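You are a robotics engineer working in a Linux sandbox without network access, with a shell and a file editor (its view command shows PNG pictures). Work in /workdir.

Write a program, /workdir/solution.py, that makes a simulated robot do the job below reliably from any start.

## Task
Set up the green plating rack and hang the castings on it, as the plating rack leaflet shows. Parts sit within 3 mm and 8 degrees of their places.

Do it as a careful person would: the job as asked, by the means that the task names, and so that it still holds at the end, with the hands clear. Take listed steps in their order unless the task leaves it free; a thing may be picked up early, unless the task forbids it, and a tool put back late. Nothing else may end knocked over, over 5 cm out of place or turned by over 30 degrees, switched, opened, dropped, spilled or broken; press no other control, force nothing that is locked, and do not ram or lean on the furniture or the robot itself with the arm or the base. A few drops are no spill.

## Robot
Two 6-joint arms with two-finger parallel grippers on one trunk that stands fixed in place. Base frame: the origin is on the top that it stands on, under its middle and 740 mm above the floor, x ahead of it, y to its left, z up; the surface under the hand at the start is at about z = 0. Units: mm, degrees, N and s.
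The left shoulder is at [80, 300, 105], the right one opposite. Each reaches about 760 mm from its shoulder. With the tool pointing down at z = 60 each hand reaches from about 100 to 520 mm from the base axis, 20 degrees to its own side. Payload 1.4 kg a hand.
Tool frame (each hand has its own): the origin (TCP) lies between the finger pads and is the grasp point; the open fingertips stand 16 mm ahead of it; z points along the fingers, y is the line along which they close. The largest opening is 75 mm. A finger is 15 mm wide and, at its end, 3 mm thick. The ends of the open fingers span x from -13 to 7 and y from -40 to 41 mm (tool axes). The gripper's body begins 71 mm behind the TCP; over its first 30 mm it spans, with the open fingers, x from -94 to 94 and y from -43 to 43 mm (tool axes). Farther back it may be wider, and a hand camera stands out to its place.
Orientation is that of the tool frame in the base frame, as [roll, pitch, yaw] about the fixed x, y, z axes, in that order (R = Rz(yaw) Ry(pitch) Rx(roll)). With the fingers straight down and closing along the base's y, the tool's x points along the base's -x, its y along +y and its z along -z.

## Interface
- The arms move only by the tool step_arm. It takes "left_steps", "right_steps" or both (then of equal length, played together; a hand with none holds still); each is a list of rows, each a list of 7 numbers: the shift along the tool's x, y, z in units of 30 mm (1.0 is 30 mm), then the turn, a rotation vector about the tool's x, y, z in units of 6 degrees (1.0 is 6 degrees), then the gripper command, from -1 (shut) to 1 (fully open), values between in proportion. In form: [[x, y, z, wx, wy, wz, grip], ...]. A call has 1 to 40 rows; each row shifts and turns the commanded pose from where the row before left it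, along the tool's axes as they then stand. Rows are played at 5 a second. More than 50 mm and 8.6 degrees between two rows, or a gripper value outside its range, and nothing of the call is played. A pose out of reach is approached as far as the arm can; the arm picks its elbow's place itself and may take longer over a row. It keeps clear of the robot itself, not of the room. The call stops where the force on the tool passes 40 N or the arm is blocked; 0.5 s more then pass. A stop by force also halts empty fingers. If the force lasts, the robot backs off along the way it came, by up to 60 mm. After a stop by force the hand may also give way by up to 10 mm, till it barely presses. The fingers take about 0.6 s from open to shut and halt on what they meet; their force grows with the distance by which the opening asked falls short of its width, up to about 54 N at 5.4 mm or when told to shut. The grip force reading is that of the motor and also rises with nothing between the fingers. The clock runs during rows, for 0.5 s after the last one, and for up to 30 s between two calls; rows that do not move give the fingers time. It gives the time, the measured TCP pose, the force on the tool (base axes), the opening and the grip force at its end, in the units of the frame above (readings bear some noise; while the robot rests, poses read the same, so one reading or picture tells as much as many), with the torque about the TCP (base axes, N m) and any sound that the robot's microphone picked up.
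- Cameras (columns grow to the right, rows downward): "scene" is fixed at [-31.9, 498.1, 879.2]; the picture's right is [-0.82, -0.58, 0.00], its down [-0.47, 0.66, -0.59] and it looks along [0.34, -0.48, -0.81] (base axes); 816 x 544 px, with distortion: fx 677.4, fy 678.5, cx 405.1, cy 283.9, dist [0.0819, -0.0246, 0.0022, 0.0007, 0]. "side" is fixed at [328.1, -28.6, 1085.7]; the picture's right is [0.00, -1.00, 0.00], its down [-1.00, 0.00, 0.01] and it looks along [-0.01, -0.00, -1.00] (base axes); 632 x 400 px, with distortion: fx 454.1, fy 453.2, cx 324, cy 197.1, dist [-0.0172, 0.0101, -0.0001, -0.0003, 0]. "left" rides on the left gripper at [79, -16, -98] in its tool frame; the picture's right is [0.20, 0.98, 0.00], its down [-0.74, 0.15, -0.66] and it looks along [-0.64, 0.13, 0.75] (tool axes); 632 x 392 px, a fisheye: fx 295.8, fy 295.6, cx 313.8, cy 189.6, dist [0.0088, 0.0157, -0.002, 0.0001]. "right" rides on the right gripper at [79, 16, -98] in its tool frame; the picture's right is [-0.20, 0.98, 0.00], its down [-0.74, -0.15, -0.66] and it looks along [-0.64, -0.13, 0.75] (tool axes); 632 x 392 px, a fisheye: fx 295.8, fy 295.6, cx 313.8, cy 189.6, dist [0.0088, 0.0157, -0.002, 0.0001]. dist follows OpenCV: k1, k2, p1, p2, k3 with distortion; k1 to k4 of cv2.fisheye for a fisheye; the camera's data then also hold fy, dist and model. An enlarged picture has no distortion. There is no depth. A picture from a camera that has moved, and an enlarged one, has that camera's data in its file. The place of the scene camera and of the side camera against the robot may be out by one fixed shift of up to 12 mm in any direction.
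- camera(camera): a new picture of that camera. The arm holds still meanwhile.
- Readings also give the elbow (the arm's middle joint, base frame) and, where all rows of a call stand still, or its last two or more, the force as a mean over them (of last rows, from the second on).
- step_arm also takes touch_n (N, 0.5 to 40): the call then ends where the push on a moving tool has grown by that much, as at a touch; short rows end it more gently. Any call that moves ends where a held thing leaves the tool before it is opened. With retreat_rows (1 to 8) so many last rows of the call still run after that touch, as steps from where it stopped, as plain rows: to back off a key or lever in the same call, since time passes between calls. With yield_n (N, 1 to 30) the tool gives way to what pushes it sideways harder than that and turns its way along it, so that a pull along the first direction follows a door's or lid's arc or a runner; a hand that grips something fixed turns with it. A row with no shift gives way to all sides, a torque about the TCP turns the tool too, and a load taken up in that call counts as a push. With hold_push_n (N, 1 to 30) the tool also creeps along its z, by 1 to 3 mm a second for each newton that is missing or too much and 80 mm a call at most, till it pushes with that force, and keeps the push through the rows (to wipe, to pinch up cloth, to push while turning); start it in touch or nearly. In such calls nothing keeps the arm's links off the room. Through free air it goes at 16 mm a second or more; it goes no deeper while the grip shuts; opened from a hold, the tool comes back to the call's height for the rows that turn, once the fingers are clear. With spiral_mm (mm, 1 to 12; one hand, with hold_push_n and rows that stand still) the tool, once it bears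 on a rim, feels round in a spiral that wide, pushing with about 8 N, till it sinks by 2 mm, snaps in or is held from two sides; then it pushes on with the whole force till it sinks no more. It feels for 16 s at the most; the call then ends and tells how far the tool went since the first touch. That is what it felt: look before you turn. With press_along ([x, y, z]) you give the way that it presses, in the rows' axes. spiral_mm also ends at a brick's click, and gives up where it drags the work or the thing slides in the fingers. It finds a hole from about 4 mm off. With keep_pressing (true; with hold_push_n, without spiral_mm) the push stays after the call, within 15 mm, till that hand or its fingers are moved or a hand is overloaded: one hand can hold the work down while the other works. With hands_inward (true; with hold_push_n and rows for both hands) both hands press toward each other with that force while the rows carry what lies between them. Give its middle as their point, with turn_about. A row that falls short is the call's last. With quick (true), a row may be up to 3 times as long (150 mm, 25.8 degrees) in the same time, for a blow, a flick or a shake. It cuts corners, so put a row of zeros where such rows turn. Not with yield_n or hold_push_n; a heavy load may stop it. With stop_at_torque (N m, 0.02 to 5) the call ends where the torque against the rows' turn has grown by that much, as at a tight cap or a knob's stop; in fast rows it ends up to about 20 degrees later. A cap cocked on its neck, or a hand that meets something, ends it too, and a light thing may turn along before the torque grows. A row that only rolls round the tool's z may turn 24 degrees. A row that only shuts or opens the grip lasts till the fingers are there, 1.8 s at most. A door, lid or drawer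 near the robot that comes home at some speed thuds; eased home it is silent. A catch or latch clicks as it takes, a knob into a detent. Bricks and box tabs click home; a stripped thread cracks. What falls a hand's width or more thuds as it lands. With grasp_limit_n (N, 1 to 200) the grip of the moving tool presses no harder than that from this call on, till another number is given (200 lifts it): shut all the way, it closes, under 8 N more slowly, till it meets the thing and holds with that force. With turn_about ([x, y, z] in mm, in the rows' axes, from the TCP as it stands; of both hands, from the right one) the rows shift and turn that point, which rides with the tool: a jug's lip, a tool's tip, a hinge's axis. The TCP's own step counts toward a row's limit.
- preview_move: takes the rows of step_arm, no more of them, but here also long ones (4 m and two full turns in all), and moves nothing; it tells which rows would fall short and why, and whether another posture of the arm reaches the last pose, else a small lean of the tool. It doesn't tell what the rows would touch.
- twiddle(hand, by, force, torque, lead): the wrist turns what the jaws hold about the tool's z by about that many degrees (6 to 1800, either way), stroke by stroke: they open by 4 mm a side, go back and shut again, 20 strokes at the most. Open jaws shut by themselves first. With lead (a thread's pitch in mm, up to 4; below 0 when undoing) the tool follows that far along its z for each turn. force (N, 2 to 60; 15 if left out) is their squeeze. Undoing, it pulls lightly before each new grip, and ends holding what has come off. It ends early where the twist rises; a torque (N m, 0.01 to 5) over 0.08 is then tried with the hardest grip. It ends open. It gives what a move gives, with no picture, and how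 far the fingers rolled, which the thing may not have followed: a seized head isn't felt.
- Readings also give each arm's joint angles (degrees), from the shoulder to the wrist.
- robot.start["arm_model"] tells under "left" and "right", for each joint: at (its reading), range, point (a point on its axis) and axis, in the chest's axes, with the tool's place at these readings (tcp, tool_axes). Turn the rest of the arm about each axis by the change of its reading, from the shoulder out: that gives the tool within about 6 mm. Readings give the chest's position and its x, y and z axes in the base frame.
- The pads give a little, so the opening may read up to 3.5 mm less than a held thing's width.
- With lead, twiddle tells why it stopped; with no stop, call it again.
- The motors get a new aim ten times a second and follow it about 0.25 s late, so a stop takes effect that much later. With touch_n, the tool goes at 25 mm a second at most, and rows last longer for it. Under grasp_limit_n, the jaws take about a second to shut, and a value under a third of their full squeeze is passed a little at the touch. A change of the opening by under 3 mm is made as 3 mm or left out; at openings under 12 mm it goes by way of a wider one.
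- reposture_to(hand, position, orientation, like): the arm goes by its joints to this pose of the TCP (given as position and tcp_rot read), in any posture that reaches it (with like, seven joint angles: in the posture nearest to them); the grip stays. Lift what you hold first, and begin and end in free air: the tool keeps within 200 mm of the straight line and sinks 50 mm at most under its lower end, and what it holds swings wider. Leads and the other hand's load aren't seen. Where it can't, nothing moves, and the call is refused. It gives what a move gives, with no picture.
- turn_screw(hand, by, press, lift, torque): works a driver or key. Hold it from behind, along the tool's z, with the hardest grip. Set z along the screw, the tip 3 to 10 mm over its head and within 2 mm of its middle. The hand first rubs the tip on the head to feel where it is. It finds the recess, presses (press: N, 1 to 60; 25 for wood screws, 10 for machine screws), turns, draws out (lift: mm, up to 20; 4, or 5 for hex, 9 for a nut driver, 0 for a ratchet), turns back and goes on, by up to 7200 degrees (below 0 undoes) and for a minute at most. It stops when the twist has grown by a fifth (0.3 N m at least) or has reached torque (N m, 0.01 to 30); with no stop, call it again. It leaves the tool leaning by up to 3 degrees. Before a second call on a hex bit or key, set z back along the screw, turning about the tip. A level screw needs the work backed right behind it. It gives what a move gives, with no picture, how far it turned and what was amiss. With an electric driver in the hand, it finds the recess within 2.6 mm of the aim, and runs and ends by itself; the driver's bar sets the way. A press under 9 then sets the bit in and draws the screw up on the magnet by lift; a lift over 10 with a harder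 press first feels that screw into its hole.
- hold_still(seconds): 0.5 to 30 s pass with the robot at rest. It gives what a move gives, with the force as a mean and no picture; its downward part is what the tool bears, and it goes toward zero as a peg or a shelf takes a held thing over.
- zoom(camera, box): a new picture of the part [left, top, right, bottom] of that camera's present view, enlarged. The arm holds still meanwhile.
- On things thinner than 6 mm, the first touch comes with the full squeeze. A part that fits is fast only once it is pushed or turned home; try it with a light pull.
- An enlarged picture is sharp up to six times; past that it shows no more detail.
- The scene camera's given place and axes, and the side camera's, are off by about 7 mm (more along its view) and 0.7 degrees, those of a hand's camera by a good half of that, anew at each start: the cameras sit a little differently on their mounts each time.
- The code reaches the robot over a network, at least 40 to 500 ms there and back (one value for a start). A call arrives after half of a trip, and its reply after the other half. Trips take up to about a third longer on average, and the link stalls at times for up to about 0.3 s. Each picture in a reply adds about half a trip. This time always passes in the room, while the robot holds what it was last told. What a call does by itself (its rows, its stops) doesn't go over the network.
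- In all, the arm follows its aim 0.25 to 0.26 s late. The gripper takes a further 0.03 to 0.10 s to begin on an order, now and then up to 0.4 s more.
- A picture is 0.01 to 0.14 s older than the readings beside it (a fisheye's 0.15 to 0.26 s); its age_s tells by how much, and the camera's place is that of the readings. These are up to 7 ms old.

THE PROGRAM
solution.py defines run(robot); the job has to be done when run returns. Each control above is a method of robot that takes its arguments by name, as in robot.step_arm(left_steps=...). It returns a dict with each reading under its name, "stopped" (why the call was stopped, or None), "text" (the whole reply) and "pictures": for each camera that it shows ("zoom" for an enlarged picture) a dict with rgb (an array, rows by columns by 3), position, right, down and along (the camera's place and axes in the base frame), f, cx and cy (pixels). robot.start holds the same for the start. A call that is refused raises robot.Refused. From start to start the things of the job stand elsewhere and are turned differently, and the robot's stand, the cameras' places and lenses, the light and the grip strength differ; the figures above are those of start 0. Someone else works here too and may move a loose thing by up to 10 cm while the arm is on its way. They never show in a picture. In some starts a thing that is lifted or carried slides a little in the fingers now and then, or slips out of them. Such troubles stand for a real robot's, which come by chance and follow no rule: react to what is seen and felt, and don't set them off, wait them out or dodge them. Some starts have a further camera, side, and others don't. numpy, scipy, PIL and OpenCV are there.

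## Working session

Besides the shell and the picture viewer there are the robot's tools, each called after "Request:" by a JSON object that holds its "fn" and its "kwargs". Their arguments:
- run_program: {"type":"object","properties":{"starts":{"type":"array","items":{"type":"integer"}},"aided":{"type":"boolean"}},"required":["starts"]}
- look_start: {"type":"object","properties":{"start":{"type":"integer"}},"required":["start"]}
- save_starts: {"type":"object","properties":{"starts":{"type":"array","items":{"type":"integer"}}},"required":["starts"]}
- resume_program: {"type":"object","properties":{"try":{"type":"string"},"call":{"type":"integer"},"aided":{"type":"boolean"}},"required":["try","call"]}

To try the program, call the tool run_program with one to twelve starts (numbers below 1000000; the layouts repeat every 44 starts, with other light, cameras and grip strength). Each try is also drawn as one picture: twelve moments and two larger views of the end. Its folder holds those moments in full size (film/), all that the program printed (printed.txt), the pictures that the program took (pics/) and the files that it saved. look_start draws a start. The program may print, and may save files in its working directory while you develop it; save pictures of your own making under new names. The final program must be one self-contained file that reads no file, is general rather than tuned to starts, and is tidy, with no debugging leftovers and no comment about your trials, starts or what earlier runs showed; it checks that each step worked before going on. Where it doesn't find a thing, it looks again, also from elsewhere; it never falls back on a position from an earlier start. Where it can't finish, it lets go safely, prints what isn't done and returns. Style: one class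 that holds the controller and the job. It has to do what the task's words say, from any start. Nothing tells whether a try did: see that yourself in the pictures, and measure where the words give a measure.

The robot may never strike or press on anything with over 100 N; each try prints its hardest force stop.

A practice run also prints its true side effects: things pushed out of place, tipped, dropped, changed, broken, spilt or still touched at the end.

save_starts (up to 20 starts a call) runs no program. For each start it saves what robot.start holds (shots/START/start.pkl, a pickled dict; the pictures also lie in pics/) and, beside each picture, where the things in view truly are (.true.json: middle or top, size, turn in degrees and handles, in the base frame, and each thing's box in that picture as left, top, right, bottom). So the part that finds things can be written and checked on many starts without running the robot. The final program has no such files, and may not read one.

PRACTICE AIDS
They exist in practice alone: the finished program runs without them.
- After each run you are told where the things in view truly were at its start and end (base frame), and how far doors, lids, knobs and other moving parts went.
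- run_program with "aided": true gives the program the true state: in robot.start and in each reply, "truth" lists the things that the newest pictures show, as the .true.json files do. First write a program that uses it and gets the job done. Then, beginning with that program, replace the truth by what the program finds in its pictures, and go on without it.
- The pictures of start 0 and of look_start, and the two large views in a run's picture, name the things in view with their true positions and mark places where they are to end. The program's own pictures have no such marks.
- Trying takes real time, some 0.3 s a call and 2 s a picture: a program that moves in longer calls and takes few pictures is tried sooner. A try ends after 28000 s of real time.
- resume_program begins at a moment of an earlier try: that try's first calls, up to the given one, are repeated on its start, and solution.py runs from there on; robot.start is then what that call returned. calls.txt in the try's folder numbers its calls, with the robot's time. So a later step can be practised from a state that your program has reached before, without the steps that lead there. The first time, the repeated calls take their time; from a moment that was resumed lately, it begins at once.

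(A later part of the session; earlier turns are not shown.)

```bash
cd /workdir && sed -i "2s|.*|_src=''.join(open(f).read() for f in sorted(glob.glob('/workdir/src/p*.py')));open('/tmp/all.py','w').write(_src);exec(compile(_src,'/tmp/all.py','exec'))|" dv.py; python3 a1.py 7 23 21 1 14 28 2>&1 | cut -c1-330
```

```text
7 bar fin l18:3 l20:2 r17:2 r19:1 r21:1
  [362. 245.] -93 first l3 l13 l15 l17 l19 l21 l35 l37 places 45 17 0 [(350.0, 365.0, 120), (395.0, 365.0, 120), (305.0, 365.0, 60), (305.0, 365.0, 90), (305.0, 365.0, 120)]
23 bar fin 
  [407. -94.] 84 first l0 l2 l8 l10 l12 l14 l16 l18 l20 l34 l36 l38 r0 r2 r4 r6 r8 r10 r12 r14 r16 r18 r20 r22 r26 r34 r36 r38 places 27 0 0 []
21 ring fin l0:2 l1:2 l2:23 l3:2 l7:1 l8:1 l9:1 l10:1 r0:2 r1:2 r2:24 r3:1 r7:1 r8:1 r9:1 r10:2
  [ 452. -118.] 120 first  places 526 65 0 [(260.0, -130.0, 0), (260.0, -130.0, -150), (260.0, -175.0, 150), (215.0, -130.0, 30), (215.0, -130.0, -120)]
1 hook fin l0:6 l2:3 l4:7 l6:3 l8:7 l10:25 l13:6 r0:1 r2:5 r4:2 r6:6 r8:3 r10:28 r12:inf r13:4
  [ 481. -107.] -130 first  places 670 74 0 [(260.0, -85.0, -120), (395.0, -355.0, -90), (215.0, -85.0, -120), (215.0, -175.0, 120), (215.0, -175.0, 150)]
14 hook fin l0:5 l2:3 l4:28 l6:3 l8:7 l10:25 l13:28 r0:1 r2:6 r4:1 r6:6 r8:1 r10:30 r12:inf r15:28
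  [137. 192.] -169 first  places 726 73 0 [(170.0, 230.0, 0), (215.0, 230.0, -60), (215.0, 320.0, 150), (215.0, 320.0, 60), (170.0, 365.0, 30)]
28 hook fin l0:7 l2:3 l4:6 l6:3 l8:28 l10:25 r0:5 r2:29 r4:6 r6:6 r8:3 r10:5 r12:inf
  [233.  51.] 126 first  places 667 68 0 [(260.0, 5.0, 0), (215.0, 140.0, 120), (170.0, 140.0, 120), (260.0, 185.0, 90), (215.0, -85.0, -60)]
```

View /workdir/m.png

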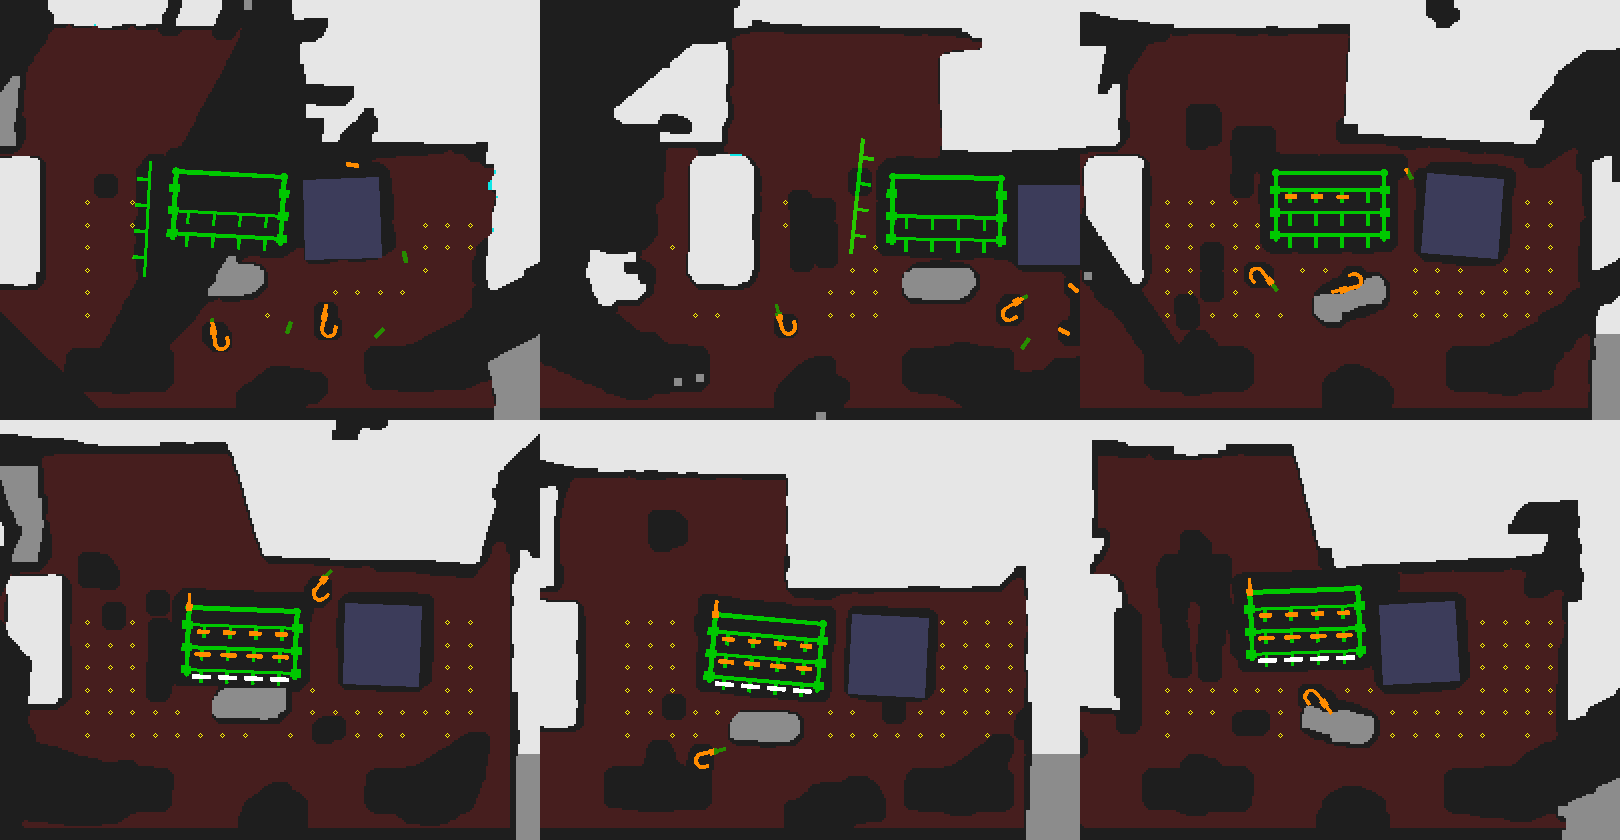

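```bash
cd /workdir && cat > e1.py <<'EOF'
from ed import *
span("    if kind in RADIUS:\n        return [grasp(frame(z=RADIUS","def likenesses",'''    if kind in RADIUS:
        return ([grasp(frame(z=RADIUS[kind] - 2, rz=90), tilt, 1, 12.5, 7, 2) for tilt in (0, 30, -25)]
                + [grasp(np.eye(4), -32, .5, 11, 2 * RADIUS[kind], 3)])
    if kind == 'bar':
        ways = [(0, 0), (0, -20), (30, 0), (30, -20), (55, -10), (95, -10), (-85, 25), (-105, 14), (-105, 40)]
        return [grasp(frame(0, -end * along, 1.5, rz=-90 * end), tilt, 1, 12, 6, 1 + abs(along) / 20)
                for along, tilt in ways for end in (1, -1)]
    spots = [(frame(), 11.8, 0)] + [(spot, 5.6, lean) for lean in (0, -25, 25) for spot in (
        frame(z=-18), frame(z=20), frame(3.8, 0, 35.2, ry=45), frame(13, 0, 39, ry=90), frame(26, 0, 22))]
    return [grasp(spot @ frame(rz=lean) @ frame(rx=90 * face) @ frame(rz=90 * end), tilt, 1 + tilt / 15, 14, width,
                  1 + abs(tilt) / 30 + 3 * (width < 6) + abs(lean) / 12)
            for spot, width, lean in spots for tilt in (0, -30, 35) for face in (1, -1) for end in (1, -1)]


''')
span("        for thing in self.loose(kind):\n            enough","    # ------------------------------------------------------------ taking",'''        for thing in self.loose(kind):
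            shifts = itertools.product(self.arms, SHIFTING_GRASPS[kind], [0])
            firsts = sorted(picks(thing, thing.pose, shifts), key=lambda pick: pick.cost)[:16]
            found = 0
            for pose in self.free_places(thing) if firsts else ():
                first, down = next(((pick, reach) for pick in firsts if (
                    reach := self.best_reach(pick.arm, kind, pose, pick.grasp, False, thing))), (None, None))
                if first:
                    second = cheapest(picks(thing, pose, finals))
                    onward = second.cost if second else 4 * TIGHT - min(150, norm((pose - thing.pose)[:3, 3])) / 20
                    options.append(Bag(**{**vars(first), 'via': pose, 'cost': (first.cost + down.cost) / 2 + onward}))
                    found += (onward < TIGHT) + bool(second) / 2
                if found > 15:
                    break
            if any(pick.cost < .7 * TIGHT for pick in options):
                break
        return cheapest(options)

''')
rep("""            poses = self.way_in(kind, tool, on_rack)[::-1] + [tool @ frame(z=-BACK_OFF)] * on_rack
            if best and cost >= best.cost:
                break
""","""            if cost >= (best.cost if best else np.inf):
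                break
            poses = self.way_in(kind, tool, on_rack)[::-1] + [tool @ frame(z=-BACK_OFF)] * on_rack
""")
rep("balls, others = SHAPES[thing.kind].balls, self.robot_balls(self.arms)","balls, others = SHAPES[thing.kind].balls, np.vstack([MAST] + [link_balls(chain(arm.side, arm.q))[:1] for arm in self.arms])")
rep("np.full((len(balls), 2), 27)","np.full((len(balls), 2), 20)")
rep("np.mgrid[170:440:45., -400:410:45.]","np.mgrid[170:490:45., -400:410:40.]")
EOF
python3 e1.py; cat > a4.py <<'EOF'
from fake import *
_r=Fake.route
def route(s,arm,goal,c):
    t=time.time();p=_r(s,arm,goal,c)
    if not p and not c:
        o=s.robot_balls([s.other(arm)]);sys.stdout.write(f"{arm.name} {arm.held and arm.held.kind} {sys._getframe(2).f_code.co_name} {arm.q.round()} {goal.round()} oth {s.other(arm).q.round()} {s.tool_pose(arm)[:3,3].round()} {s.tool_pose(arm,goal)[:3,3].round()} gaps {[round(s.gap_at(arm,q,o,c)) for q in(arm.q,goal)]} {time.time()-t:.1f}s\n".replace('  ',' ').replace('.',''))
        s.nf=getattr(s,'nf',0)+1
        if s.nf>1: raise KeyError
    return p
Fake.route=route
for tag in sys.argv[1:]:
    j=make(tag)
    try:
        for k in range(5): j.complete([s for s in j.seats if s.kind in PARTS[:k+1]])
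    except KeyError: pass
EOF
./fk.sh 7 21 1 14 28 12; OMP_NUM_THREADS=1 python3 a4.py 10 31 5n 4m
```

```text
5
21 [390, 40, 0] 'NOPLAN 6' 20s 
7 [388, 83, -3] ok 56s T b, large hoop does not go into its seat, 
left None pick [ 75 -25 110 80  0  0] [-57 42 68 40 -34 -39] oth [ 10 -25 110 80  0  0] [109 467 187] [ 412 -114  76] gaps [16, 4] 14s
left None pick [ 75 -25 110 80  0  0] [-57 42 68 40 -34 -39] oth [-20 -25 110 80  0  0] [109 467 187] [ 412 -114  76] gaps [16, 4] 14s
left None pick [ 75 -25 110 80  0  0] [-57 54 45 51 -33 -40] oth [ 6 -25 85 80  0  0] [ 99 468 187] [ 440 -138  76] gaps [16, 6] 15s
left None pick [ 75 -25 110 80  0  0] [-57 54 45 51 -33 -40] oth [-20 -25 110 80  0  0] [ 99 468 187] [ 440 -138  76] gaps [16, 6] 16s
```

```bash
cd /workdir && cat > e1.py <<'EOF'
from ed import *
span("        nodes = np.array(ends + [q for q in nodes[2:]","        for _ in range(250)",'''        nodes += [self.solve(arm, frame(-back, 0, up) @ self.tool_pose(arm, q) @ frame(z=-out))
                  for q in ends for back, up, out in ((0, 45, 0), (0, 100, 0), (0, 0, 50), (0, 0, 110), (70, 30, 0))]

        def has_room(q):
            most, growth = (13, 8) if cautious else (9, 30)
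            needed = min(most, *(gap - 2 + norm((q - end) * REACH) / growth for gap, end in zip(end_gaps, ends)))
            return self.gap_at(arm, q, others, cautious) >= needed

        nodes = np.array(ends + [q for q in nodes[2:] if leeway(q) > 3 and q[1] > PARKED[1] - 8 and has_room(q)])
        lengths = cdist(nodes * REACH, nodes * REACH) + 25
        cleared = set()

        def is_clear(a, b):
            if all(map(has_room, rng.permutation(np.linspace(nodes[a], nodes[b], 2 + int(lengths[a, b] / 18))[1:-1]))):
                cleared.add((a, b))
            else:
                lengths[a, b] = lengths[b, a] = np.inf
            return (a, b) in cleared

''')
EOF
python3 e1.py; OMP_NUM_THREADS=1 python3 a4.py 5n 4m; cat > a5.py <<'EOF'
from fake import *
j,s=state(sys.argv[1]);t=j.loose(s.kind)[0];R=[]
for a in j.arms:
  for i,g in enumerate(SHIFTING_GRASPS[s.kind]):
    for n,T in enumerate(t.pose@LIKENESSES[s.kind]@g.pose):
        q=angles_for(a.side,T)
        if leeway(q)<0 or T[2,2]>0: continue
        o={}
        for P in j.way_in(s.kind,T,False)[::3]:
            b=j.body_balls(a,q,P,g.width+SPARE_OPENING)
            for k,v in [('table',(b[:,2]-b[:,3]).min()),('clutter',j.clutter_gap(b,False))]+[(x.kind,gap_to(SHAPES[x.kind],x.pose,b,9)) for x in j.things if x is not t]: o[k]=min(o.get(k,9),round(float(v),1))
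        R.append((min(o.values()),a.name,i,n,{k:v for k,v in o.items() if v<3}))
for r in sorted(R,key=lambda r:-r[0])[:5]: print(r)
EOF
python3 a5.py 21
```

```text
(-0.0, 'right', 1, 0, {'frame': -0.0, 'large hoop': 2.5})
(-3.4, 'right', 4, 37, {'table': -3.4, 'frame': -3.1})
(-4.0, 'right', 2, 37, {'table': -4.0, 'large hoop': -3.4, 'tray': 2.7})
(-4.3, 'right', 1, 39, {'table': 1.4, 'clutter': 0.1, 'frame': -1.4, 'large hoop': -4.3})
(-5.2, 'right', 1, 37, {'table': -4.1, 'clutter': -3.6, 'large hoop': -5.2, 'tray': 0.3})
```

```bash
cd /workdir && cat > e1.py <<'EOF'
from ed import *
span("            most, growth = (13, 8)","            return self.gap_at","""            needed = min(gap - 2 + norm((q - end) * REACH) / 8 for gap, end in zip(end_gaps, ends))
            needed = min(needed, 13) if cautious else min(needed, 2 + needed / 4, 9)
""")
rep("""                if room < -1.5:
                    break""","""                if room < -1.5 and (on_rack or room < -7 or self.gap(balls * [1, 1, 1, .8], others, [ignored], 0.) < -1.5):
                    break""")
rep("""TIGHT * (room < 0 or spare < 3 or cramped > 0)""","""TIGHT * ((room < 0 or spare < 3 or cramped > 0) + 1. * (room < -1.5))""")
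EOF
python3 e1.py; ./fk.sh 21 0 10 31 24 7m 9m 10m 11m 12n 13n 15m 16m 17n 18m 19m
```

```text
12
21 [390, 40, 0] 'NOPLAN 6' 20s 
10 [350, 65, 0] ok 63s no clear way for left arm, 
31 [371, 40, 0] ok 69s no clear way for left arm, 
7m [459, 71, -8] 'NOPLAN 2' 3s 
24 [390, 4, -3] ok 57s large hoop does not go into its seat x3, 
10m [414, 61, -1] ok 66s large hoop does not go into its seat x3, 
12n [340, -10, 0] ok 65s T r, 
15m [347, 36, -7] 'NOPLAN 6' 17s 
16m [423, 52, 5] ok 48s T b, large hoop does not go into its seat, 
18m [352, -46, -1] 'NOPLAN 6' 27s 
```

```bash
cd /workdir && export OMP_NUM_THREADS=1; (python3 a4.py 10 31 > /tmp/f2 &  sed -i "s/a.name,i,n,{k/a.name,i,n,int(leeway(j.solve(a,T))),int(j.body_gap(a,q)),t.pose[:2,3].round(),{k/; s/\[:5\]/[:2]/" a5.py; for t in 21 15m 18m; do python3 a5.py $t; done; cat > a6.py <<'EOF'
from fake import *
_b=Fake.best_seating
def bs(s,arm,seat,g):
    r=_b(s,arm,seat,g)
    if arm.held and not r:
        g0=Bag(pose=inv(arm.first_hold),width=g.width);r0=_b(s,arm,seat,g0);T=r0.tool@arm.first_hold@inv(arm.hold);o={}
        for P in s.way_in(seat.kind,T,True)+[T@frame(z=-BACK_OFF)]:
            q=s.solve(arm,P);b=s.body_balls(arm,q,P,g.width+SPARE_OPENING)
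            for k,v in [('lee',leeway(q)),('table',(b[:,2]-b[:,3]).min()),('clutter',s.clutter_gap(b,False))]+[(x.kind,gap_to(SHAPES[x.kind],x.pose,b,9)) for x in s.things if x is not arm.held]: o[k]=min(o.get(k,9),round(float(v),1))
        sys.stdout.write(f"{arm.name} {seat.pose[1,3]} {twist(g.pose).round()} {r0.cost:.0f} {q.round()} { {k:v for k,v in o.items() if v<3} }\n")
    return r
Fake.best_seating=bs
for tag in sys.argv[1:]:
    j=make(tag)
    for k in range(4): j.complete([s for s in j.seats if s.kind in PARTS[:k+1]])
EOF
python3 a6.py 24 16m; wait); cat /tmp/f2
```

```text
(-0.0, 'right', 1, 0, 8, 152, array([ 452., -118.]), {'frame': -0.0, 'large hoop': 2.5})
(-3.4, 'right', 4, 37, 18, 148, array([ 452., -118.]), {'table': -3.4, 'frame': -3.1})
(-4.5, 'left', 13, 78, 8, 88, array([272., -12.]), {'table': -2.5, 'frame': -4.5, 'bar': -4.0, 'hook': -3.9})
(-4.7, 'right', 6, 79, 36, 94, array([272., -12.]), {'frame': -1.0, 'bar': -4.7})
(-5.6, 'left', 0, 79, 58, 80, array([ 280., -103.]), {'table': 1.3, 'clutter': -5.3, 'frame': -2.7, 'bar': -5.6})
(-5.6, 'right', 0, 79, 38, 83, array([ 280., -103.]), {'table': 1.3, 'clutter': -5.3, 'frame': -2.7, 'bar': -5.6})
left 78.0 [ -3.  -0.  11.   0. 135.   0.] 4 [-42. -24. 148.   8.  -8. -42.] {'frame': -3.7, 'bar': -0.2}
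right -78.0 [ -5.  -5.   5.  22. 126.  52.] 4 [ 50. -24. 148.   6.  23.  54.] {'frame': -2.0, 'bar': 1.6}
right -78.0 [ -6.  -5.   5.  22. 126.  52.] 4 [ 50. -24. 148.   6.  23.  54.] {'frame': -1.5, 'bar': 2.0}
right -78.0 [ -5.   0.  10.   0. 135.   0.] 4 [ 46. -12. 142.   2.  11.  39.] {'frame': -2.6, 'bar': 1.5}
left None pick [ 75 -25 110 80  0  0] [-57 42 68 40 -34 -39] oth [ 10 -25 110 80  0  0] [109 467 187] [ 412 -114  76] gaps [16, 4] 20s
left None pick [ 75 -25 110 80  0  0] [-57 42 68 40 -34 -39] oth [-20 -25 110 80  0  0] [109 467 187] [ 412 -114  76] gaps [16, 4] 20s
left None pick [ 75 -25 110 80  0  0] [-57 54 45 51 -33 -40] oth [ 6 -25 85 80  0  0] [ 99 468 187] [ 440 -138  76] gaps [16, 6] 18s
left None pick [ 75 -25 110 80  0  0] [-57 54 45 51 -33 -40] oth [-20 -25 110 80  0  0] [ 99 468 187] [ 440 -138  76] gaps [16, 6] 18s
```

```bash
cd /workdir && python3 chk.py && ./mk.sh && wc -l src/*.py solution.py
```

```text
undefined set() unused set()
{'setback'} unused {'_'}
2070 solution.py
   124 src/p0.py
   184 src/p1.py
   248 src/p2.py
   414 src/p3.py
   405 src/p4.py
   572 src/p5.py
  2070 solution.py
  4017 total
Run 021: bar sight fails only because side face is grey + 1.5px too strict at 5px/mm. dbg.pkl must stay <40MB (restarts).
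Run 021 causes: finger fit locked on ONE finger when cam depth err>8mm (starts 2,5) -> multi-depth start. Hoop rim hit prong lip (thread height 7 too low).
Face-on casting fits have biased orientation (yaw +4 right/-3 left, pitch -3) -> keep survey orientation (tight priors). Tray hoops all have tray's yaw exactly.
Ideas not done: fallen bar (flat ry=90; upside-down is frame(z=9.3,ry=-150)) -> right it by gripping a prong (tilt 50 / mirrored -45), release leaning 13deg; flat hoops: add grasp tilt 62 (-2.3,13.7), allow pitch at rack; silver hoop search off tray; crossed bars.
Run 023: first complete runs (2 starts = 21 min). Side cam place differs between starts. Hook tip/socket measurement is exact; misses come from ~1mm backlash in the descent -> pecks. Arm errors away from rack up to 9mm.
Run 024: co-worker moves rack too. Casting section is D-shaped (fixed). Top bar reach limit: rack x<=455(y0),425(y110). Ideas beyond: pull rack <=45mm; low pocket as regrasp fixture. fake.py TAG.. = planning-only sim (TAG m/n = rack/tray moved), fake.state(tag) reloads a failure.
```

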